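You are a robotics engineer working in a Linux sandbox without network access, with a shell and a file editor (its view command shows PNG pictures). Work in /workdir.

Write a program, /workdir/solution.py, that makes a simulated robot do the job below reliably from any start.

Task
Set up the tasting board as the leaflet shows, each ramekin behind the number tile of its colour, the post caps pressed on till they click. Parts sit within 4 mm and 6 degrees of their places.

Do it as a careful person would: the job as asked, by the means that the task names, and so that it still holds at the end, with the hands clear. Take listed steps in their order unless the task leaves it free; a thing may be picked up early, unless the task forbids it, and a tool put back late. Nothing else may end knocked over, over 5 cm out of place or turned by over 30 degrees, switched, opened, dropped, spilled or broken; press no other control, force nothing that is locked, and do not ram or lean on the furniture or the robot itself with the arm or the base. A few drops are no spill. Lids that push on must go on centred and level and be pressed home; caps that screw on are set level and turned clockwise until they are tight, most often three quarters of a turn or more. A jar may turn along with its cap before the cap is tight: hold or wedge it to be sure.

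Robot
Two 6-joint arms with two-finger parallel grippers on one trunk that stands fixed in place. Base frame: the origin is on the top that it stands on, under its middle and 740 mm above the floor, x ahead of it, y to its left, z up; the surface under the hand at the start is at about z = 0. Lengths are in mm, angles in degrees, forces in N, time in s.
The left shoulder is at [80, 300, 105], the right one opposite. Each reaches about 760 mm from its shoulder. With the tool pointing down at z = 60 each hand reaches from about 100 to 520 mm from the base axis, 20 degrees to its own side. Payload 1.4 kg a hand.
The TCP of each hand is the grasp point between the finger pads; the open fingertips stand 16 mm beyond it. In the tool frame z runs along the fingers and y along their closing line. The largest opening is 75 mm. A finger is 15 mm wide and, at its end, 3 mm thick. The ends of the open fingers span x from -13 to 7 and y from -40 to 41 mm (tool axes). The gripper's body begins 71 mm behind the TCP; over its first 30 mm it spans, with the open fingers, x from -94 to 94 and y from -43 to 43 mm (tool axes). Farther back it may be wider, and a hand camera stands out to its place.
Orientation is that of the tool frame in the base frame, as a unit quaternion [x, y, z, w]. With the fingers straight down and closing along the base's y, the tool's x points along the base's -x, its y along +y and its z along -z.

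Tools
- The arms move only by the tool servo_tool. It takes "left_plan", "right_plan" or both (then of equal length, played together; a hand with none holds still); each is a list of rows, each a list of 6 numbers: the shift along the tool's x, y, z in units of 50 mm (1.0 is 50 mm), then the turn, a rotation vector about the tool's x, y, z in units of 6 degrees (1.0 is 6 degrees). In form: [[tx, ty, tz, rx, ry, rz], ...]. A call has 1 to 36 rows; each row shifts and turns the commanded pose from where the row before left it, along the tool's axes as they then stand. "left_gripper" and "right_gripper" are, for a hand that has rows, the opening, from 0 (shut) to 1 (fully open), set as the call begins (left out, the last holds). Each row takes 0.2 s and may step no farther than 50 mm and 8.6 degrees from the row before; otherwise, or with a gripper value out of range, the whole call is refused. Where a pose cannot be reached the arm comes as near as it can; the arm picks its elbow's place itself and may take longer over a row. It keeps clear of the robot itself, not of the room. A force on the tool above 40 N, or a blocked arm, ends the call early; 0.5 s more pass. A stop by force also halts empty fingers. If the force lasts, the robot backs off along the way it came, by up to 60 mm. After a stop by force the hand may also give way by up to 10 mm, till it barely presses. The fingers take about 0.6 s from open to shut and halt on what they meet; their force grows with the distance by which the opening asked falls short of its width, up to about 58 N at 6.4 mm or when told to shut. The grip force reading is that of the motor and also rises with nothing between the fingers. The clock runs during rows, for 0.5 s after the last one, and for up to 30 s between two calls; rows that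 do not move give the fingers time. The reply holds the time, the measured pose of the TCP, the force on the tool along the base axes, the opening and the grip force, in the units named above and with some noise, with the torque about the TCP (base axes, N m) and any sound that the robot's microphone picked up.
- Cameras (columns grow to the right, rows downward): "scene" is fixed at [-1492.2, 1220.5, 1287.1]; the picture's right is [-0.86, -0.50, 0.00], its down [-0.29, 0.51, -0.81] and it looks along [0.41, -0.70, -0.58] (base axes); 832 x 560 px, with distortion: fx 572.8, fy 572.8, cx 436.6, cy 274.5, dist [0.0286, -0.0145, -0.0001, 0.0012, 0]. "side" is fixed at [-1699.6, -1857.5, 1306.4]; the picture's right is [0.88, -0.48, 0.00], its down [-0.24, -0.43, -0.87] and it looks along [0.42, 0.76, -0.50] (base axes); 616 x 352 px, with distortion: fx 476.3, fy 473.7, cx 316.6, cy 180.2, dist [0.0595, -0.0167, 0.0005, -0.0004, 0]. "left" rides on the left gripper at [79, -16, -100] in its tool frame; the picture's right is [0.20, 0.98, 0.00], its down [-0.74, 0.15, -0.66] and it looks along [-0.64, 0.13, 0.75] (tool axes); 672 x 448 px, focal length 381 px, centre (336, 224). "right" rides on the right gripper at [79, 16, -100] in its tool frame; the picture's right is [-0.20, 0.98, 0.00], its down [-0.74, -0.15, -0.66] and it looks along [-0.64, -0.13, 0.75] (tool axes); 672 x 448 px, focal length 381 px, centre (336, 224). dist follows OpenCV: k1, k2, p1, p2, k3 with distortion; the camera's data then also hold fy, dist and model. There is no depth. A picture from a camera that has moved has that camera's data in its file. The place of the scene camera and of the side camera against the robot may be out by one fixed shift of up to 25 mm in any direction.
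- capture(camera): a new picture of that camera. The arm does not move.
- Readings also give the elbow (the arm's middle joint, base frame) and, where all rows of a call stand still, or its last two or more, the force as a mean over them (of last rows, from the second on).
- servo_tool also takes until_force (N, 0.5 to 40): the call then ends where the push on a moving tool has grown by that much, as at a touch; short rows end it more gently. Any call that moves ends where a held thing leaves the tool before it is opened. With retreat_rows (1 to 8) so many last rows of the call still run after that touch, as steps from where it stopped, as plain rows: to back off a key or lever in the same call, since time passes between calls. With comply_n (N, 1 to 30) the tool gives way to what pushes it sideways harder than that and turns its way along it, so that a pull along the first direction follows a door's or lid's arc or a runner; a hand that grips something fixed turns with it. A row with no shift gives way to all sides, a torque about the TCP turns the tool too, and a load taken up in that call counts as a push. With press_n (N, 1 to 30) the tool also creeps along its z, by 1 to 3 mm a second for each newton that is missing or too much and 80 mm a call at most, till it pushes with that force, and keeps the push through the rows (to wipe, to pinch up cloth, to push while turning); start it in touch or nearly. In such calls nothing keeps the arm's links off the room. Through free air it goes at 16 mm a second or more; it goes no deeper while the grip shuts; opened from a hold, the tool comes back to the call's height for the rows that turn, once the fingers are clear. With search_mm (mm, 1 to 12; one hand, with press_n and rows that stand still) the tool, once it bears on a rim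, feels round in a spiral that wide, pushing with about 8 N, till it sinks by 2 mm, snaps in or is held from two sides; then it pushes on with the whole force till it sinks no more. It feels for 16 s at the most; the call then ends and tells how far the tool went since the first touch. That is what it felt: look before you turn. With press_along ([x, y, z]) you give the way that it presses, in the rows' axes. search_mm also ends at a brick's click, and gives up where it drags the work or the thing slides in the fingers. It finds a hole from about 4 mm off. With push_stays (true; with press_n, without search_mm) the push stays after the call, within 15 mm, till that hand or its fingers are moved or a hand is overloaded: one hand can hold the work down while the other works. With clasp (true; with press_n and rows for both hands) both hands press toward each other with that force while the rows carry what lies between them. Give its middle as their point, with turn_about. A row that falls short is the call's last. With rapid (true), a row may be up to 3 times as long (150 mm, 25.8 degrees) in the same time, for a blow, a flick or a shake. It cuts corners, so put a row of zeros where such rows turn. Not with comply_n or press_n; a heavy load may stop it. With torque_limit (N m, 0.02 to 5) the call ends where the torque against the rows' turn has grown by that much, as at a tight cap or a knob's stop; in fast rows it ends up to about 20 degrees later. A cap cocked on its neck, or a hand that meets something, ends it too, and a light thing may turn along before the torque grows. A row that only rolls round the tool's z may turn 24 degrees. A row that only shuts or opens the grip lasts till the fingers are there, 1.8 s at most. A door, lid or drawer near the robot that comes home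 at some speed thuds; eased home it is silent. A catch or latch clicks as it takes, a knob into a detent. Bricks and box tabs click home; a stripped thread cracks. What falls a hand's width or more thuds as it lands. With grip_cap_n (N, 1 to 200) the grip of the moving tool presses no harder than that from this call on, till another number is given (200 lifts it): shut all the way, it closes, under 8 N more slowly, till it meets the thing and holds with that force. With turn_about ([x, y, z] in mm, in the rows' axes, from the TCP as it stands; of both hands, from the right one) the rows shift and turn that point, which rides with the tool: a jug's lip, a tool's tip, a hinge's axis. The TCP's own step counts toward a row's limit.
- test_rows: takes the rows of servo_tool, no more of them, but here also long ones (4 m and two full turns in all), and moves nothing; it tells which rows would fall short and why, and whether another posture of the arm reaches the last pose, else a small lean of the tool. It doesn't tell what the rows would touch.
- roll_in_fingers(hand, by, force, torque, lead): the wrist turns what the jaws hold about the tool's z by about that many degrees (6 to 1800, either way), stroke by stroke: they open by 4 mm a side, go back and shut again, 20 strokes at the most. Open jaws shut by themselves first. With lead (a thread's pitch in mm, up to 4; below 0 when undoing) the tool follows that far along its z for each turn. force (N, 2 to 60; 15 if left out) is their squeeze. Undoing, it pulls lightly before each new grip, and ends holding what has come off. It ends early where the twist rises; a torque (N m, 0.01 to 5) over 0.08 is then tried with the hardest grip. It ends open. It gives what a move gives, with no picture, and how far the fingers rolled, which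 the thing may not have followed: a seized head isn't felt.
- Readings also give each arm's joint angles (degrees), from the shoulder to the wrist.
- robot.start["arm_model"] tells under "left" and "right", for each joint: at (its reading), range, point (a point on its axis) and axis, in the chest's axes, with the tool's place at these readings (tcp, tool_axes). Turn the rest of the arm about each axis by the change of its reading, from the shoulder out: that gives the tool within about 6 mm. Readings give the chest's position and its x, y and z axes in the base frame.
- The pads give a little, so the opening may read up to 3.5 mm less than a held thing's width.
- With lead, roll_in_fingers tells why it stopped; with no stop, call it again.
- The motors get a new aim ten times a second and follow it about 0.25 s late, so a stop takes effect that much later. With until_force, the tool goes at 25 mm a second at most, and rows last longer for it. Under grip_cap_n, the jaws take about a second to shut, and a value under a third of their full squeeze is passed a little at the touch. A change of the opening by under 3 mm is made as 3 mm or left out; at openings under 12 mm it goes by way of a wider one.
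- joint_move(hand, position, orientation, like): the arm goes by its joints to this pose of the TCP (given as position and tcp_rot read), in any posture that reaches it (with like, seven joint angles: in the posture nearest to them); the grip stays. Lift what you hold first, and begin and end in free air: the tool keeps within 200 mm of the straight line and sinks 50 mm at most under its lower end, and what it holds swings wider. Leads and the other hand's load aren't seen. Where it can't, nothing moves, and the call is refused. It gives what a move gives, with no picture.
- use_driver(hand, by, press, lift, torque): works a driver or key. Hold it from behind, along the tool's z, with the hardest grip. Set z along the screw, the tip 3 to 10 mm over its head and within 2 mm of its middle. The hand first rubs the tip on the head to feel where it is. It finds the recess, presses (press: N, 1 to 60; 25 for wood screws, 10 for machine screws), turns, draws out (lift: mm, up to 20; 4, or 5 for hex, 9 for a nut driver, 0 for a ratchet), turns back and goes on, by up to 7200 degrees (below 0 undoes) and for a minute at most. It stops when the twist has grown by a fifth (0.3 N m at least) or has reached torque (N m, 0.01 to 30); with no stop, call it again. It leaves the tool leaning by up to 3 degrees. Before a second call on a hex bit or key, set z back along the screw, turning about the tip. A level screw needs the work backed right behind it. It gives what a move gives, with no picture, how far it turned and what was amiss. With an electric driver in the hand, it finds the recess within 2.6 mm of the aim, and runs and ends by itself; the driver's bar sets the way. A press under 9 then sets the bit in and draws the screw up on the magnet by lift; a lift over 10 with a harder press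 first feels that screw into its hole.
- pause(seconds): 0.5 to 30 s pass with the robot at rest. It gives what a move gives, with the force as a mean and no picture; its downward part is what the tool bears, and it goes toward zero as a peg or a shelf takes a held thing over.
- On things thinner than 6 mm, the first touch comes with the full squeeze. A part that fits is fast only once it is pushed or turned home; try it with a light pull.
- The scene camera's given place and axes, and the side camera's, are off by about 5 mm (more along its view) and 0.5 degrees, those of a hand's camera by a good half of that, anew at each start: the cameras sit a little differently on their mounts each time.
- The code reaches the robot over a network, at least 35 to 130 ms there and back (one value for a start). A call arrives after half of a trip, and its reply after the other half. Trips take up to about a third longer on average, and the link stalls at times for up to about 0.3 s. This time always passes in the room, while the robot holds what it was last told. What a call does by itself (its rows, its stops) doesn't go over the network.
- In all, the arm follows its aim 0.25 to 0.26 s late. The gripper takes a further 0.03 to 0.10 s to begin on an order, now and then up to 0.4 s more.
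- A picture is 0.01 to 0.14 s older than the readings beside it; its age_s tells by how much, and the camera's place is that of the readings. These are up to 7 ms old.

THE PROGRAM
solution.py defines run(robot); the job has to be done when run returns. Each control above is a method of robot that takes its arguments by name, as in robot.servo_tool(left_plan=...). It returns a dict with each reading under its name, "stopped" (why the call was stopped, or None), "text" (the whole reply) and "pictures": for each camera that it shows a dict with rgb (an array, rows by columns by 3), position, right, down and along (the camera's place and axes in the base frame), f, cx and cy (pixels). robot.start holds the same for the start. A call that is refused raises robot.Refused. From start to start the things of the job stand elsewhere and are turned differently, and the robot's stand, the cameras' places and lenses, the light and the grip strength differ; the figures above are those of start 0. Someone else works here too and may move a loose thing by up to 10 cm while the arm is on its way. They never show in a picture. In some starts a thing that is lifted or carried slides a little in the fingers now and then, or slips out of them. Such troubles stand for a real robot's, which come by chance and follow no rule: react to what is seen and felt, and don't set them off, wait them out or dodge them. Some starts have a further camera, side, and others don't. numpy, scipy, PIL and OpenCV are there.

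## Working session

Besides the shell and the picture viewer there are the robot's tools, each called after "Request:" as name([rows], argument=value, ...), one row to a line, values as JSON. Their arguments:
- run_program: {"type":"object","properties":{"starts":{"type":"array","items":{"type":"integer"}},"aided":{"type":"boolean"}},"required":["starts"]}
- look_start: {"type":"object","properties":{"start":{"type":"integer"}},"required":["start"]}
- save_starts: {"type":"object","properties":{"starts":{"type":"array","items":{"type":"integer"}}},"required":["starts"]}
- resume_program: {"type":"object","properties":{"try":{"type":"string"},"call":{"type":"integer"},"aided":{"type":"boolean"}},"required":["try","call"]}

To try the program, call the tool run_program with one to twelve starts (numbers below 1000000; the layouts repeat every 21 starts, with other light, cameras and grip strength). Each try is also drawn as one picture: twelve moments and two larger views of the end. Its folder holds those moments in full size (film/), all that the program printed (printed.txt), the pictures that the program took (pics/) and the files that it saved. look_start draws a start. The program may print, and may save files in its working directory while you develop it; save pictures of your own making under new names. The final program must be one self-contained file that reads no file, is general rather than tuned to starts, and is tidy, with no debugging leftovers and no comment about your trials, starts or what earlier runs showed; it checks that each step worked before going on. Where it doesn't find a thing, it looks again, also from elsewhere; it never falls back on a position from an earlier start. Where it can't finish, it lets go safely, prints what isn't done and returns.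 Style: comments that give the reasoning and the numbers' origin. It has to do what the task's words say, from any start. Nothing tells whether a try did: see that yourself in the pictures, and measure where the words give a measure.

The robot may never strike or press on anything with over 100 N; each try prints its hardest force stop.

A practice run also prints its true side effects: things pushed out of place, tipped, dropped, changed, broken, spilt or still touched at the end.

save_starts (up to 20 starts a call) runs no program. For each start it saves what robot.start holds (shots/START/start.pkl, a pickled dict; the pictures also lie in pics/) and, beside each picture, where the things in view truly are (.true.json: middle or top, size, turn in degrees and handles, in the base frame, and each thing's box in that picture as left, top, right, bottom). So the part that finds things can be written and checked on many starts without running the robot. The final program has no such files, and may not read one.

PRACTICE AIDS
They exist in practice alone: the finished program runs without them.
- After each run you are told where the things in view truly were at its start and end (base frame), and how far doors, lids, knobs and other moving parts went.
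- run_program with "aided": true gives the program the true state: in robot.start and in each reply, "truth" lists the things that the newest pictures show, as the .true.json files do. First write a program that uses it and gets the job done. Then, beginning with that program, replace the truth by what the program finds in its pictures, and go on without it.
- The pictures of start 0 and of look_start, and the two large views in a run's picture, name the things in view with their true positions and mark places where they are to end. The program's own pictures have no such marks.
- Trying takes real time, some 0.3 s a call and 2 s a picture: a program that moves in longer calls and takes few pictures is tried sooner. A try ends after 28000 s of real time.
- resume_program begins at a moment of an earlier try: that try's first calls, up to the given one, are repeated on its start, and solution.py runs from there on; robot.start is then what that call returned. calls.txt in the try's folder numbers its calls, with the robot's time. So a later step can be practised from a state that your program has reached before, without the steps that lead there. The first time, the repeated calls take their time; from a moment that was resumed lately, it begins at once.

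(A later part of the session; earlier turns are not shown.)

```bash
cd /workdir; python3 dev/summ.py 029 | cut -c1-420; cat dev/brief.sh
```

```text
start58 t=1556 real=3135  30:Lram11>+ 54:Lram12>+ !76[ramekin doesn't go all way down] unload>+ 94:Lram23 !97[ramekin isn't where it was] regain:ramekin seek:ramekin 105:Lram35>....+ 148:Lram42>(thud) !162[DEVDROP] seek:ramekin 172:Lram36>.+ 210:Rpos23>+ 238:Lpos47>.+ 282:Lrai35>+ 314:Lcap14>+(snap) 342:Rcap39>+(snap) 384:Rspo45>++ 418:Rspo49>++ 459:Rspo14>+ 487:Lspo64>++ 527:Rspo59>++ 565:Rtil5>+ 597:Ltil5>+ 629:Rti
start60 t=1520 real=3077  30:Lram12> !43[DEVDROP] unload>+ 61:Lram12>+ 87:Lram11>+ 109:Lram23>+ 135:Rpos18>+ 166:Lpos42>+ 194:Lrai18> !210[DEVDROP] seek:rail 218:Lrai24> !234[DEVDROP] seek:rail 242:Lrai18> !256[DEVDROP] seek:rail 264:Rrai42>+ 295:Lcap4>+(snap) 321:Lcap44>..+(snap) 373:Rspo40>.++ 427:Rspo44>.++ 478:Rspo55>...++ 542:Rspo59>...++ 607:Rtil4>+ 637:Ltil4>+ 666:Ltil5>+ 691:Ltil5>+ review:True finish
start61 t=1748 real=3659  30:Lram11>+ 52:Lram17>+ 77:Lram24>+ 100:Lram29>+ 132:Rpos23>+ 162:Rpos54>..+ 205:Lrai30> !219[DEVDROP] seek:rail 227:Lrai36>+ 259:Lcap14>+(snap) 285:Rcap24>+(snap) 323:Rspo40>++ 362:Rspo44>++ 404:Rspo55>++ 447:Rspo60>++ 488:Rtil5>.................. !611[tile doesn't go in] unload>......+ 675:Ltil5>+ 702:Rtil15>......+ !762[tile doesn't go all way down] unload>...+ 800:Rtil14>..+ review:True 
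start63 t=1520 real=2986  30:Lram11>+ 53:Lram11 !56[ramekin isn't where it was] regain:ramekin seek:ramekin 64:Lram24>+ 90:Lram17> !104[DEVDROP] seek:ramekin 114:Lram36>+ 140:Lram12>+ 167:Rpos23>+ 197:Rpos11> 216:Lpos53>+ 247:Lrai36> !262[DEVDROP] seek:rail 270:Lrai36> !284[DEVDROP] !285[left arm can't reach] seek:rail 293:Lrai36> !307[DEVDROP] seek:rail 311:Lrai42>+ 341:Lcap19>+(snap) 369:Rcap39>+(snap) 408:Rspo44>+
start64 t=2033 real=3976  30:Lram17 !34[ramekin isn't where it was] regain:ramekin seek:ramekin 42:Lram17>+ 67:Lram30> !81[DEVDROP] seek:ramekin 93:Lram53>+ 118:Lram24>........+ 194:Lram41>+ 224:Rpos18>+ 252:Rpos12> 269:Lpos23>+ 298:Rrai36> !313[DEVDROP] seek:rail 321:Lrai0> 341:Rrai29> !356[DEVDROP] seek:rail 364:Rrai30>+ 395:Lcap29>+(snap) 425:Rcap39>+(snap) 462:Rspo34>++ 500:Rspo45>...++ 563:Lspo60>++ 605:Rspo45>+
start65 t=1769 real=3554  30:Lram18>+ 55:Lram24> !68[DEVDROP] seek:ramekin 86:Rram63 !99[fingers missed ramekin] regain:ramekin seek:ramekin 109:Rram24>+ 134:Lram35>.+ 170:Lram41>+ 200:Rpos11>+ 227:Rpos41>+ 264:Rrai30> !280[DEVDROP] seek:rail 288:Rrai24> !300[DEVDROP] seek:rail 308:Lrai17 !322[fingers missed rail] regain:rail seek:rail 330:Rrai23>(thud) !345[DEVDROP] seek:rail 353:Rrai24>+ 379:Rcap9>+(snap) 411:Lcap3
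start66 t=1577 real=3226  30:Lram11 !34[ramekin isn't where it was] regain:ramekin seek:ramekin 42:Lram23>+ 68:Lram18>+ 91:Lram24>+ 112:Lram48>+ 141:Lpos30>+ 172:Rpos24>+ 209:Rrai41> !224[DEVDROP] seek:rail 232:Rrai42> !246[DEVDROP] seek:rail 254:Lrai0> !267[DEVDROP] seek:rail 275:Rrai42>+ 304:Lcap29>+(snap) 331:Lcap44>+(snap) 370:Lspo59>+...+ 434:Lspo60>+...+ 498:Rspo54>++ 541:Rspo15>+ 573:Lspo59>++ 613:Ltil10>+ 645
start67 t=1360 real=2717  30:Lram12>+ 55:Lram11>+ 82:Lram11>+ 104:Lram30> !118[DEVDROP] seek:ramekin 129:Lram35>...+ 174:Lpos18>+ 209:Lpos23>.+ 242:Rrai42> !256[DEVDROP] seek:rail !268[rail can't be found] seek:rail 278:Lrai42>+ 303:Lcap19>+(snap) 329:Lcap29>+(snap) 362:Lspo35>++ 395:Lspo39>++ 437:Lspo50>++ 478:Lspo60>++ 515:Ltil10>+ 539:Ltil5>+ 562:Ltil5>+ 589:Ltil0>...+ review:True finish
start68 t=3500 real=6017  32:Lram11 !36[ramekin isn't where it was] regain:ramekin seek:ramekin 44:Lram12>+ 70:Lram11> !82[DEVDROP] seek:ramekin 92:Lram17>+ 116:Lram6>+ 139:Lram23>.+ 174:Rpos12>+ 203:Lpos53>+ 236:Rrai36> !250[DEVDROP] seek:rail 258:Lrai29> !272[DEVDROP] seek:rail 280:Rrai30> !295[DEVDROP] seek:rail 307:Lrai90> seek:rail 335:Lrai90> seek:rail 360:Lrai90> seek:rail 384:Rrai90> seek:rail 411:Rrai89> see
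start69 t=1358 real=2778  32:Lram12>+ 58:Lram18>.+ 85:Lram36>+ 110:Lram36>+ 137:Rpos12>+ 162:Lpos36>+ 192:Rrai36> !206[DEVDROP] seek:rail 214:Rrai29>+ 246:Lcap29>+(snap) 272:Rcap39>+(snap) 308:Rspo35>.++ 348:Rspo50>++ 394:Lspo60>.++ 444:Rspo30>++ 486:Rspo60>++ 525:Ltil9>.+ 558:Ltil9>.+ 588:Ltil15>+ 615:Rtil5>...+ review:True finish
start71 t=2324 real=4314  30:Lram11> !42[DEVDROP] unload>+ 59:Lram11>+ 85:Lram11>+ 109:Lram17>+ 136:Rpos12>+ 163:Lpos36>+ 195:Lrai24> !208[DEVDROP] seek:rail !220[rail can't be found] seek:rail 232:Lrai90 TEXT@236 !237[d: stopped in row 5 (left hand): arm was blocked] !237[no way is found to get every rail to its place] 237:Lrai90 !243[rail isn't where it was] regain:rail 245:Lrai90> !259[DEVDROP] seek:rail !273[rail
start72 t=1994 real=3913  30:Lram11> !42[DEVDROP] seek:ramekin 52:Lram47> TEXT@77 !77[its limit at 42 N (readings are from after stop)] unload> seek:ramekin 103:Lram54> !116[opped in row 7 (left hand): held thing left tool] regain:rail seek:rail seek:ramekin 132:Lram54>+ 164:Lram11>+ 191:Lram17>+ 217:Lram29>...+ 265:Rpos30>..+ 309:Rpos12> 327:Lpos41>+ 360:Lrai30> !375[DEVDROP] seek:rail 383:Rrai90>(thud) !397[DEVDROP
#!/bin/bash
# brief.sh run from to : compact log
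awk -v a=$2 -v b=$3 '$1>=a && $1<=b' /workdir/runs/$1/log.txt | grep -v "travel \|let_go\| ease " | sed -E 's/ dq\[[^]]*\]//; s/ err\[[^]]*\]//; s/(LOOK . [^ ]+ [^ ]+ [^ ]+) .* (E\[)/\1 \2/; s/ +/ /g; s/truth in board/T/' | cut -c1-${4:-150}
```

```bash
cd /workdir && python3 dev/summ.py 029 | cut -c1-8,421- | cut -c1-1300; bash dev/brief.sh 029_start68 295 385 130 | grep -v follow | head -60
```

```text
start58 l15>.+ 665:Rtil15>....+ review:True finish
start60 
start61 finish
start63 + 451:Rspo50>++ 487:Rspo59>++ 527:Lspo50>++ 567:Rspo59>++ 608:Ltil5>+ 641:Rtil4>+ 666:Ltil9>.+ 697:Ltil15>.+ review:True finish
start64 + 643:Rspo60>++ 695:Rtil10>.................. !837[tile doesn't go in] unload>+ 860:Ltil5>.+ 894:Ltil10>+ 923:Ltil20>+ review:False 970:Rspo39> review:True finish
start65 9>+(snap) 448:Rspo30>+...+ 509:Rspo34>++ 551:Rspo49>...++ 618:Rspo59>++ 659:Rtil4>..........+ 749:Rtil4>+ 781:Rtil5>.+ 812:Ltil15>+ review:True finish
start66 :Ltil9>+ 674:Ltil10>+ 704:Ltil15>......+ review:True finish
start67 
start68 k:rail 440:Lrai90> seek:rail 465:Rrai90> seek:rail 496:Lrai90> seek:rail 521:Rrai89> seek:rail 550:Lrai90> seek:rail 577:Rrai90> seek:rail 604:Lrai90> seek:rail 631:Rrai90> seek:rail 659:Lrai90> !670[left arm finds no way] unload> seek:rail 691:Lrai90> seek:rail 717:Rrai90> seek:rail 746:Rrai90> seek:rail 775:Lrai90> seek:rail 799:Lrai90> seek:rail 824:Lrai90> seek:rail 848:Rrai90> seek:rail 874:Rrai90> seek:rail 899:Rrai90> seek:rail 923:Rrai90> seek:rail 948:Lrai90> seek:rail !978[rail can't be found] seek:rail 984:Rrai90> seek:rail 1015:Lrai90> seek:rail 1041:Lrai90> seek:rail 1067:Rrai90> seek:rail 1096:Lrai90> seek:rail 1122:Lrai90> seek:rail 1145:Lrai12>+ 1175:Lcap14>+(snap) 1203:Rcap24>+(snap) 1241:Rspo34>.........+ TB@1342
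start69 
start71  can't be found] seek:rail 285:Rrai90> !300[DEVDROP] seek:rail 308:Lrai18 !313[rail isn't where it was] regain:rail seek:rail 325:Rrai90> !336[rail can't be put there as it is held] unload> seek:rail 358:Rrai90> seek:rail 386:Rrai90> seek:rail 412:Rrai90> seek:rail 437:Lrai90 !445[its limit at 43 N (readings are from after stop)] 445:Rrai90> seek:rail 471:Rrai90> seek:rail 499:Lrai90> seek:rail 525:Lrai12>.+ 565:Lcap9>+(snap) 595:Rcap19>+(snap) 631:Rspo29>++ 666:Rspo40>++ 704:Rspo54>++ 743:Rspo14>+ 777:Lspo64>++ 815:Ltil5>+ 848:Rtil10>+ 875:Ltil5>......+ 936:Rtil10>+ review:True finish
start72 ] seek:rail 405:Rrai0> !419[DEVDROP] seek:rail regain:tile2 regain:cap seek:cap 439:Lrai36>+ 469:Lcap14>+(snap) 498:Rcap29>+(snap) 534:Rspo45>++ 581:Rspo55>++ 622:Rspo60>..++ 680:Lspo70>++ 717:Ltil10>+ 750:Rtil10>+ 778:Ltil10>+ 804:Rtil20>...+ review:False 871:Ltil0>+ review:True finish
295 TROUBLE DEVDROP
295 MISHAP DEVDROP
296 r grip (0, 60) -> 0.0 F [-9 -5 -4] 
297 seek rail
297 lodged rail at[ 0. 52. 74.]
297 inspect rail
299 LOOK l board:89/123 post:30/49 rail:27/45 post:27/33 ramekin1:45/67 ramekin0:57/69~ ramekin2:32/50 ramekin3:7/9! 
301 LOOK r rail:30/110! board:47/62 post:32/55 ramekin0:43/69 ramekin1:61/67 
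301 inspect -> 0.6
301 find rail
303 LOOK r board:113/135 post:70/94 post:49/52 cap:37/37 ramekin2:78/97~ ramekin1:79/86 ramekin0:50/77 ramekin3:37/55 
303 locate rail 0.8
303 locate -> (np.float64(0.92), array([454.16, 11.97, 37.55]))
303 inspect rail 2 2
305 LOOK r rail:87/99 post:86/93 post:68/78 board:62/64 ramekin2:73/101 ramekin1:83/101 ramekin3:67/69 ramekin0:43/59 
307 LOOK l board:99/115 rail:79/99 cap:45/44 post:40/43 ramekin0:69/102 tileS:24/32 spoonS:23/25 ramekin1:65/78 ramekin2:56/70~ ra
307 inspect -> 0.88
307 find rail
307 locate rail 0.81
307 locate -> (np.float64(0.84), array([454.18, 13.5 , 36.27]))
307 TRUE rail [-0.83 35. 36. ] yaw 0.0 tilt 90 est [-1.8 35.52 36.04] -0.1 axis [-0. -1. -0.]
307 at [448.2 13.8 36.1] axis [-1. 0.06 -0.01]
307 ==== PLAN rail t=688 real=1251 wait=1077 pics=82
307 take left rail grip(w11 p90)
307 make_room right
310 l grip (21.6,) -> 22.0 F [ 3 -2 0] 
311 LOOK l board:120/133 post:54/57 postS:46/54 spoonS:27/30 ramekin2:60/77~ ramekin1:66/80 rail:19/22 ramekin3:31/45 spoon:10/10!
314 LOOK l board:122/124 postS:38/46 rail:24/31 ramekin1:82/104 post:20/25 ramekin2:44/56 ramekin3:9/18! 
318 l grip (0, 60) -> 11.2 F [ 4 -4 2] 
318 put left rail at[315. 160. 23.]
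322 LOOK l board:107/126 cap:56/62 post:25/38 E[-3.67 10.00 0.79 | -1.05 -0.07 -0.64] sig[2.01 1.32 1.64]
322 T [-144.14 -115.7 26. ] yaw 0.0 est [-143.78 -117.18 27.09]
324 l push 4 F [0 1 3] E[1.43 -2.36 5.98 | -1.30 -0.18 -0.08]
326 LOOK l board:109/140 cap:71/80 ramekin0:44/65 E[-0.31 -2.63 4.64 | -1.03 -0.32 0.34] sig[2.04 1.13 1.84]
326 T [-141.36 -111.55 14. ] yaw -1.0 est [-140.56 -112.83 14.63]
327 l grip (21.6,) -> 21.2 F [-2 1 1] E[-0.31 -2.63 4.64 | -1.03 -0.32 0.34]
329 LOOK l board:129/162 post:48/73 cap:33/44 E[-0.32 -2.59 4.64 | -1.04 -0.30 0.37] sig[7.05 4.17 1.84]
329 T [-140.83 -102.51 12. ] yaw -1.0 est [-140.56 -112.88 14.66]
329 seek rail
329 find rail
331 LOOK l board:110/141 post:76/91(s17) tile2:80/84 tile0:73/81 tileS:69/76 tile3:65/69 cap:58/66 tile1:52/60 ramekin2:52/61~ ram
331 locate rail 0.8
331 locate -> (np.float64(0.98), array([322.75, 160.43, 13.14]))
331 inspect rail 2 2
333 LOOK l board:135/156 rail:118/123 ramekin2:60/78 post:19/19 ramekin1:46/54 ramekin0:45/47~ ramekin3:35/44 
335 LOOK l rail:103/115 board:73/113 tile2:69/76 postS:66/74 cap:73/74 tileS:53/56 tile0:16/18 ramekin0:49/55~ ramekin1:7/11! 
335 inspect -> 0.96
335 find rail
335 locate rail 0.81
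335 locate -> (np.float64(0.94), array([323.06, 160.09, 12.45]))
335 TRUE rail [-140.83 -102.51 12. ] yaw -1.0 tilt 90 est [-141.24 -103.67 12.42] -0.5 axis [-0.01 -1. -0.01]
335 at [317.16 160.44 12.16] axis [-1. 0.06 -0.01]
335 ==== PLAN rail t=761 real=1378 wait=1186 pics=90
335 take left rail grip(w11 p90)
337 LOOK l board:112/142 rail:38/40 ramekin0:72/92 tileS:18/18 ramekin1:36/44 
339 LOOK l board:91/134 rail:35/40 ramekin0:67/82 cap:16/17 ramekin1:18/19 
342 l grip (0, 60) -> 11.2 F [-2 1 -1] 
342 put left rail at[305. 240. 16.]
347 LOOK l cap:71/80 rail:57/58 E[-0.57 11.24 3.83 | 0.71 0.29 -2.56] sig[1.75 1.32 2.82]
347 T [-220.19 -116.68 29. ] yaw 180.0 est [-219.65 -118.79 30.74]
```

```bash
cd /workdir && bash dev/brief.sh 029_start61 488 675 170 | grep -E "LOOK|T \[|TROUBLE|grip" | head -50; echo; bash dev/brief.sh 029_start61 510 535 170 | grep -B1 "peck ->"
```

```text
488 LOOK r spoon:86/105 post:45/57~ cap:54/59 rail:36/50 board:40/40 ramekin0:47/66~ 
488 take right tile3 grip(w40 p5)
490 r grip (55,) -> 54.8 F [2 1 0] 
491 LOOK r board:58/102 tile1:65/82 tile0:67/78 tileS:55/70 tile3:38/66 spoonS:47/49 postS:40/45 spoon:10/18! ramekin2:38/57~ ramekin0:43/50 tile2:8/14! ramekin3:18/28 
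493 LOOK r tile1:71/84 tile0:79/85 board:44/78 tileS:62/70 tile3:42/68 postS:27/31 spoonS:22/23 ramekin0:32/38 
496 r grip (0, 60) -> 38.9 F [-1 -2 0] 
500 LOOK r board:90/134 postS:100/121 spoonS:58/63 E[-1.25 -1.51 21.91 | -4.22 0.59 -0.08] sig[0.34 0.14 0.47]
500 T [113.06 -54.98 53. ] yaw 0.0 est [112.93 -56.19 53.81]
502 LOOK r board:107/130 postS:98/122 spoonS:59/63 E[0.53 1.52 15.97 | -0.41 -0.01 -0.11] sig[0.36 0.13 0.43]
502 T [115.48 -53.53 48. ] yaw 0.0 est [114.53 -54.36 47.92]
504 LOOK l tile1:72/80 tile0:73/81 board:68/75 E[0.51 1.49 15.96 | -0.41 -0.02 -0.12] sig[0.38 0.18 0.44]
504 T [115.48 -53.53 48. ] yaw 0.0 est [114.5 -54.39 47.91]
522 LOOK r board:102/130 postS:100/123 spoonS:55/61 E[-1.05 1.33 16.27 | -4.00 0.32 0.13] sig[0.4 0.15 0.49]
522 T [114.02 -51.1 49. ] yaw 1.0 est [113.04 -53.41 48.17]
524 LOOK l tile0:78/89 tile1:60/78 board:63/72 E[-1.10 1.28 16.26 | -4.01 0.32 0.11] sig[0.42 0.19 0.5 ]
524 T [114.02 -51.1 49. ] yaw 1.0 est [113. -53.47 48.16]
539 LOOK r board:95/129 postS:113/124 spoonS:54/64 E[0.14 -1.03 18.20 | -2.63 -0.00 -0.04] sig[0.45 0.16 0.48]
539 T [114.75 -52.32 51. ] yaw 0.0 est [114.14 -56.21 50.13]
541 LOOK l tile0:74/84 tile1:59/74 board:64/74 E[0.08 -1.02 18.12 | -2.60 0.00 -0.06] sig[0.47 0.21 0.5 ]
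541 T [114.75 -52.32 51. ] yaw 0.0 est [114.08 -56.21 50.05]
558 LOOK r postS:111/126 board:78/119 rail:51/59 E[0.91 0.86 15.22 | 0.10 -0.11 -0.28] sig[0.39 0.15 0.36]
558 T [115.96 -51.59 48. ] yaw 0.0 est [114.88 -55.17 47.17]
560 LOOK l tile0:75/86 tile1:61/74 board:64/71 E[0.89 0.74 15.09 | 0.07 -0.11 -0.30] sig[0.41 0.19 0.39]
560 T [115.96 -51.59 48. ] yaw 0.0 est [114.86 -55.28 47.04]
572 LOOK r postS:111/126 board:92/127 rail:50/60 E[-0.01 1.81 14.18 | 2.38 0.01 0.32] sig[0.46 0.17 0.44]
572 T [114.75 -52.32 47. ] yaw 1.0 est [113.99 -54.94 46.12]
574 LOOK l tile0:77/85 tile1:61/74 board:63/70 E[-0.11 1.78 14.16 | 2.39 -0.05 0.32] sig[0.49 0.23 0.46]
574 T [114.75 -52.32 47. ] yaw 1.0 est [113.87 -54.97 46.09]
594 LOOK r board:107/133 postS:105/123 spoonS:52/61 E[-2.63 4.49 17.42 | 2.81 0.53 0.11] sig[0.39 0.13 0.37]
594 T [111.84 -51.59 51. ] yaw 0.0 est [111.54 -52.39 49.35]
596 LOOK l tile0:81/86 tile1:62/74 board:64/72 E[-2.65 4.46 17.41 | 2.81 0.53 0.09] sig[0.41 0.18 0.4 ]
596 T [111.84 -51.59 51. ] yaw 0.0 est [111.52 -52.42 49.34]
611 TROUBLE the tile doesn't go in
612 r grip (0, 60) -> 38.9 F [-6 -3 5] 
615 LOOK r board:101/128 postS:99/120 spoonS:60/66 rail:57/61 post:23/34 spoon:17/29 spoon:21/27 ramekin2:61/81 ramekin3:46/49~ ramekin1:31/42 cap:9/9! tile3:63/74 
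617 LOOK l board:105/108 spoon:77/87 spoon:81/87 rail:61/67 spoon:30/45 post:28/31 cap:31/31 post:18/26(s18) spoon:10/22! ramekin2:57/72 ramekin1:49/74 postS:15/19 rameki
619 LOOK r board:90/131 postS:99/115 spoonS:51/58 E[-0.56 -1.88 21.06 | -2.23 -0.44 0.14] sig[0.32 0.13 0.49]
619 T [114.03 -55.23 51. ] yaw 1.0 est [113.3 -57.18 52.99]
621 LOOK r board:94/131 postS:99/122 spoonS:53/56 E[-0.99 1.49 17.57 | 0.63 0.46 0.28] sig[0.27 0.12 0.39]
621 T [113.54 -53.04 48. ] yaw 1.0 est [113.15 -54.7 49.52]
623 LOOK l board:75/91 spoonS:59/65 tile0:57/70 E[-1.01 1.95 16.71 | 0.33 0.78 0.50] sig[0.19 0.17 0.2 ]
623 T [113.54 -53.04 48. ] yaw 1.0 est [113.24 -54.15 48.66]
641 LOOK r board:92/131 postS:103/121 spoonS:55/60 E[-0.15 2.33 16.33 | 0.32 0.35 -0.09] sig[0.26 0.12 0.35]
641 T [114.51 -53.29 47. ] yaw 0.0 est [113.96 -53.77 48.28]
643 LOOK l board:76/91 tile0:57/69 spoonS:59/66 E[-0.16 2.58 15.97 | 0.22 0.47 0.04] sig[0.18 0.16 0.18]
643 T [114.51 -53.29 47. ] yaw 0.0 est [113.99 -53.49 47.92]
662 LOOK r board:88/133 postS:95/121 spoonS:55/61 E[0.41 2.50 19.85 | 0.72 0.38 -0.24] sig[0.27 0.12 0.36]
662 T [114.51 -53.29 51. ] yaw 0.0 est [114.53 -53.72 51.8 ]
664 LOOK l spoon:67/78 board:65/75 tile1:62/73 E[0.40 2.47 19.67 | 0.62 0.27 -0.45] sig[0.18 0.17 0.22]
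664 T [114.51 -53.29 51. ] yaw 0.0 est [114.48 -53.73 51.62]

520 r follow n1 F [-3 -3 3] E[-0.59 2.12 8.86 | -1.03 -0.01 0.05]
520 peck -> False
--
530 r follow n1 F [-8 -5 3] E[0.03 -0.52 8.50 | -0.53 0.03 1.05]
530 peck -> False
--
533 r follow n1 F [-3 -2 4] E[-0.63 -0.64 8.49 | -0.46 -0.01 0.63]
533 peck -> False
```

```bash
cd /workdir && bash dev/brief.sh 029_start64 705 860 170 | grep -E "LOOK|T \[|TROUBLE|grip" | head -24; bash dev/brief.sh 029_start64 705 860 170 | grep -B1 "peck ->" | grep follow | cut -d' ' -f1,5-
```

```text
706 LOOK r board:108/135 postS:93/115 spoonS:97/106 E[3.23 4.15 23.52 | 5.68 -0.38 0.15] sig[0.3 0.17 0.39]
706 T [112.28 -56.9 56. ] yaw 181.0 est [110.88 -58.38 55.38]
708 LOOK r board:102/130 postS:98/119 spoonS:89/102 E[1.01 4.63 14.17 | 5.71 -0.23 -0.33] sig[0.49 0.21 0.56]
708 T [113.62 -53.55 45. ] yaw 180.0 est [113.07 -58.85 46.03]
710 LOOK l tile0:88/93 board:70/77 tile1:75/78~ E[0.82 4.49 14.11 | 5.71 -0.22 -0.31] sig[0.51 0.24 0.57]
710 T [113.62 -53.55 45. ] yaw 180.0 est [113.26 -58.7 45.97]
731 LOOK r postS:97/119 board:86/119 spoonS:93/110 E[1.18 -2.47 12.96 | -0.62 -0.28 -0.23] sig[0.52 0.2 0.47]
731 T [113.76 -49.43 45. ] yaw 181.0 est [112.91 -53.72 44.91]
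733 LOOK l tile0:90/93 tile1:78/80 board:74/79 E[1.14 -2.51 12.97 | -0.62 -0.29 -0.20] sig[0.54 0.23 0.48]
733 T [113.76 -49.43 45. ] yaw 181.0 est [112.95 -53.68 44.92]
750 LOOK r postS:94/120 board:87/117 spoonS:89/109 E[2.00 0.19 15.56 | 1.61 -0.72 0.39] sig[0.49 0.18 0.44]
750 T [112.99 -50.61 48. ] yaw 181.0 est [112.23 -55.69 47.5 ]
752 LOOK l tile0:90/93 tile1:77/80 board:70/77 E[1.96 0.15 15.56 | 1.61 -0.73 0.41] sig[0.51 0.22 0.45]
752 T [112.99 -50.61 48. ] yaw 181.0 est [112.27 -55.65 47.51]
772 LOOK r postS:96/120 board:85/119 spoonS:97/113 E[2.01 -2.41 12.85 | -1.40 -0.24 0.89] sig[0.36 0.17 0.29]
772 T [112.78 -49.64 45. ] yaw 182.0 est [112.07 -54.03 44.8 ]
774 LOOK l tile0:90/93 tile1:77/80 board:71/77 E[2.07 -2.29 12.77 | -1.39 -0.22 0.96] sig[0.39 0.22 0.32]
774 T [112.78 -49.64 45. ] yaw 182.0 est [112. -54.15 44.71]
794 LOOK r postS:94/119 board:83/118 spoonS:99/113 E[1.87 -0.49 14.70 | -0.72 -0.51 0.35] sig[0.41 0.18 0.34]
794 T [113.2 -51.59 47. ] yaw 181.0 est [112.29 -55.74 46.65]
796 LOOK l tile0:89/93 tile1:76/80 board:71/76 E[1.81 -0.54 14.70 | -0.72 -0.51 0.38] sig[0.43 0.22 0.36]
796 T [113.2 -51.59 47. ] yaw 181.0 est [112.35 -55.69 46.65]
818 LOOK r postS:96/119 board:81/116 spoonS:99/112 E[0.64 -1.85 13.37 | -2.08 -0.21 -0.18] sig[0.45 0.18 0.37]
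818 T [114.39 -52.36 46. ] yaw 181.0 est [113.42 -54.8 45.31]
720 F [-3 -2 5] E[-1.41 -0.39 10.59 | 0.09 0.20 -0.12]
725 F [-6 -3 5] E[-0.90 -0.90 10.52 | -0.02 0.15 -0.26]
729 F [-5 -2 5] E[-0.19 -1.27 10.65 | -0.20 0.07 -0.07]
740 F [-4 -2 5] E[-0.09 0.20 9.65 | 0.30 0.21 -0.09]
742 F [-4 -2 4] E[0.18 0.52 9.73 | 0.29 0.24 -0.01]
748 F [-3 -1 4] E[0.10 -0.69 9.72 | 0.18 0.15 0.19]
760 F [-8 -5 6] E[-0.11 -0.34 9.76 | 0.43 0.53 0.73]
765 F [-4 -3 6] E[1.43 2.03 9.75 | 0.85 0.04 0.05]
770 F [-6 -4 5] E[0.55 -1.15 9.95 | 0.43 0.31 0.98]
780 F [-2 -2 5] E[-0.38 -0.69 9.31 | -0.73 0.48 0.38]
789 F [-4 -2 5] E[0.51 0.72 9.50 | -0.45 0.09 -0.61]
792 F [-4 -2 6] E[-0.13 -0.18 9.63 | -0.53 0.27 0.33]
801 F [-3 -2 7] E[-1.31 0.21 9.41 | -0.09 0.79 0.59]
812 F [-3 -2 6] E[0.37 -0.59 9.37 | -0.32 0.32 0.13]
816 F [-5 -2 5] E[-0.82 -0.06 9.76 | -0.18 0.44 -0.07]
825 F [-7 -4 5] E[-1.21 1.23 10.39 | -0.22 -0.18 -0.26]
830 F [-6 -3 5] E[1.34 -0.98 10.71 | -0.45 -0.88 0.12]
837 F [-5 -2 4] E[-0.99 -0.08 10.55 | -0.39 -0.24 0.06]
853 F [-4 0 0] E[-0.87 0.38 4.04 | 0.37 0.86 0.15]
```

```bash
cd /workdir && grep -E "^ ?(69[5-9]|70[0-9]|710|731|733|84[0-9]) .*(LOOK|truth|take|grip)" runs/029_start64/log.txt | cut -c1-330; grep -E "^(500|502|504|539|541) .*LOOK" runs/029_start61/log.txt | cut -c1-330; python3 - <<'E'
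import cv2,numpy as np
r=lambda s,n:cv2.resize(cv2.imread(f'/workdir/runs/029_start{s}/ov/{n}.jpg'),None,fx=.75,fy=.75,interpolation=cv2.INTER_AREA)
cv2.imwrite('/tmp/a.jpg',np.vstack([np.hstack([r(64,708),r(64,710)]),np.hstack([r(61,539),r(61,541)])]))
E
```

```text
695   LOOK l spoon:65/71 rail:61/62 spoon:50/56 spoon:50/55 spoon:44/52 spoonS:40/48 post:7/16!  
695 take right tile3 grip(w40 p10)
697     r grip (55,) -> 54.9 F [ 1  2 -1] 
698   LOOK r tile0:71/80 tile1:62/75 tileS:57/72 tile3:52/70 tile2:45/54  
700   LOOK r tile0:72/84 tile1:67/80 tileS:63/72 tile3:49/72 tile2:24/30  
702   r grip (0, 60) -> 39.1 F [0 0 0] 
706   LOOK r board:108/135 postS:93/115 spoonS:97/106 rail:60/63 spoon:22/33 post:14/30! ramekin2:54/73~ spoon:12/18 ramekin3:40/49~ ramekin1:23/29 tile3:57/75 E[3.23 4.15 23.52 | 5.68 -0.38 0.15] sig[0.3  0.17 0.39]
706     truth in board [112.28 -56.9   56.  ] yaw 181.0 est [110.88 -58.38  55.38]
708   LOOK r board:102/130 postS:98/119 spoonS:89/102 rail:60/64 spoon:21/32 post:23/33 ramekin2:53/67 ramekin3:31/48 spoon:9/10! tile3:62/83~ ramekin1:9/14! E[1.01 4.63 14.17 | 5.71 -0.23 -0.33] sig[0.49 0.21 0.56]
708     truth in board [113.62 -53.55  45.  ] yaw 180.0 est [113.07 -58.85  46.03]
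710     LOOK l tile0:88/93 board:70/77 tile1:75/78~ spoon:63/71 tileS:61/67 spoonS:36/46 post:27/34 rail:19/23 cap:17/23 ramekin2:50/63 postS:11/17 ramekin1:42/57 ramekin3:49/55~ ramekin0:25/31 tile3:5/30! E[0.82 4.49 14.11 | 5.71 -0.22 -0.31] sig[0.51 0.24 0.57]
710       truth in board [113.62 -53.55  45.  ] yaw 180.0 est [113.26 -58.7   45.97]
731   LOOK r postS:97/119 board:86/119 spoonS:93/110 rail:52/65 spoon:31/40 post:20/30 ramekin2:51/70 cap:18/20 spoon:9/19! ramekin3:33/40~ tile3:62/82 ramekin1:8/17! E[1.18 -2.47 12.96 | -0.62 -0.28 -0.23] sig[0.52 0.2  0.47]
731     truth in board [113.76 -49.43  45.  ] yaw 181.0 est [112.91 -53.72  44.91]
733     LOOK l tile0:90/93 tile1:78/80 board:74/79 spoon:61/69 tileS:60/67 spoonS:34/45 post:27/34 cap:20/24 rail:19/22 ramekin2:49/64 ramekin1:45/58 ramekin3:50/60~ postS:7/10! ramekin0:22/30 tile3:5/29! E[1.14 -2.51 12.97 | -0.62 -0.29 -0.20] sig[0.54 0.23 0.48]
733       truth in board [113.76 -49.43  45.  ] yaw 181.0 est [112.95 -53.68  44.92]
841   LOOK r board:97/127 postS:103/119 spoonS:99/113 rail:59/64 spoon:27/40 post:27/31 ramekin2:61/78 spoon:14/21 cap:21/23 ramekin3:39/43~ tile3:50/72 ramekin1:17/23  
843     LOOK l board:93/105 tile1:75/81 tileS:62/64 spoon:58/63 post:33/38 postS:41/45 rail:40/41 cap:29/30 ramekin3:34/55 ramekin2:42/50 tile3:41/50(s16)  
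845     LOOK r board:101/132~ postS:98/116 spoonS:96/107 rail:59/63 spoon:23/37 post:15/31! ramekin2:45/66 spoon:13/20 ramekin3:33/44 cap:14/14 tile3:67/80~ ramekin1:17/29 E[2.21 7.66 17.26 | 7.43 -0.07 0.10] sig[0.37 0.21 0.38]
845       truth in board [112.7  -58.85  51.  ] yaw 181.0 est [111.81 -61.34  49.06]
847     LOOK r postS:96/120 spoonS:100/117 board:90/119 rail:54/59 spoon:32/39 post:21/30 cap:24/26 ramekin2:45/75 spoon:12/21 spoon:9/13! ramekin3:36/42 tile3:63/88~ ramekin1:15/22 E[-0.88 4.93 19.22 | 1.58 -0.20 -0.24] sig[0.68 0.2  0.57]
847       truth in board [115.57 -53.13  50.  ] yaw 181.0 est [114.95 -60.44  51.17]
849       LOOK l board:88/96 tile1:74/82 tileS:63/64 spoon:59/63 post:30/36 rail:41/41 postS:35/37 cap:32/33 ramekin3:45/62~ ramekin2:42/50 tile3:57/63~ E[-0.48 -6.70 19.39 | -12.50 -0.84 0.09] sig[0.31 0.41 0.24]
849         truth in board [115.57 -53.13  50.  ] yaw 181.0 est [114.74 -53.18  50.91]
500   LOOK r board:90/134 postS:100/121 spoonS:58/63 rail:42/49 post:23/30 spoon:11/26! ramekin2:55/80 spoon:16/20 ramekin3:54/61~ ramekin1:29/34~ tile3:43/71 E[-1.25 -1.51 21.91 | -4.22 0.59 -0.08] sig[0.34 0.14 0.47]
502   LOOK r board:107/130 postS:98/122 spoonS:59/63 rail:45/49 post:20/29 spoon:15/26 ramekin2:63/82~ spoon:12/20 ramekin3:54/60 ramekin1:21/26 tile3:55/71 E[0.53 1.52 15.97 | -0.41 -0.01 -0.11] sig[0.36 0.13 0.43]
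504     LOOK l tile1:72/80 tile0:73/81 board:68/75 tileS:61/60 spoonS:33/36 post:35/36 postS:24/36 ramekin3:50/72 cap:21/22 ramekin1:48/64 ramekin2:52/68 rail:14/17 tile3:0/21! E[0.51 1.49 15.96 | -0.41 -0.02 -0.12] sig[0.38 0.18 0.44]
539   LOOK r board:95/129 postS:113/124 spoonS:54/64 rail:56/60 post:26/33~ spoon:16/25 spoon:15/27 ramekin2:58/79 ramekin3:40/51 ramekin1:27/33 cap:6/9! tile3:63/78 E[0.14 -1.03 18.20 | -2.63 -0.00 -0.04] sig[0.45 0.16 0.48]
541     LOOK l tile0:74/84 tile1:59/74 board:64/74 tileS:59/61 spoon:44/65 post:35/38 cap:28/35 tile2:23/23 postS:13/20 rail:17/19 ramekin2:39/60 ramekin3:40/58 ramekin1:49/55 ramekin0:33/33 tile3:4/26! E[0.08 -1.02 18.12 | -2.60 0.00 -0.06] sig[0.47 0.21 0.5 ]
```

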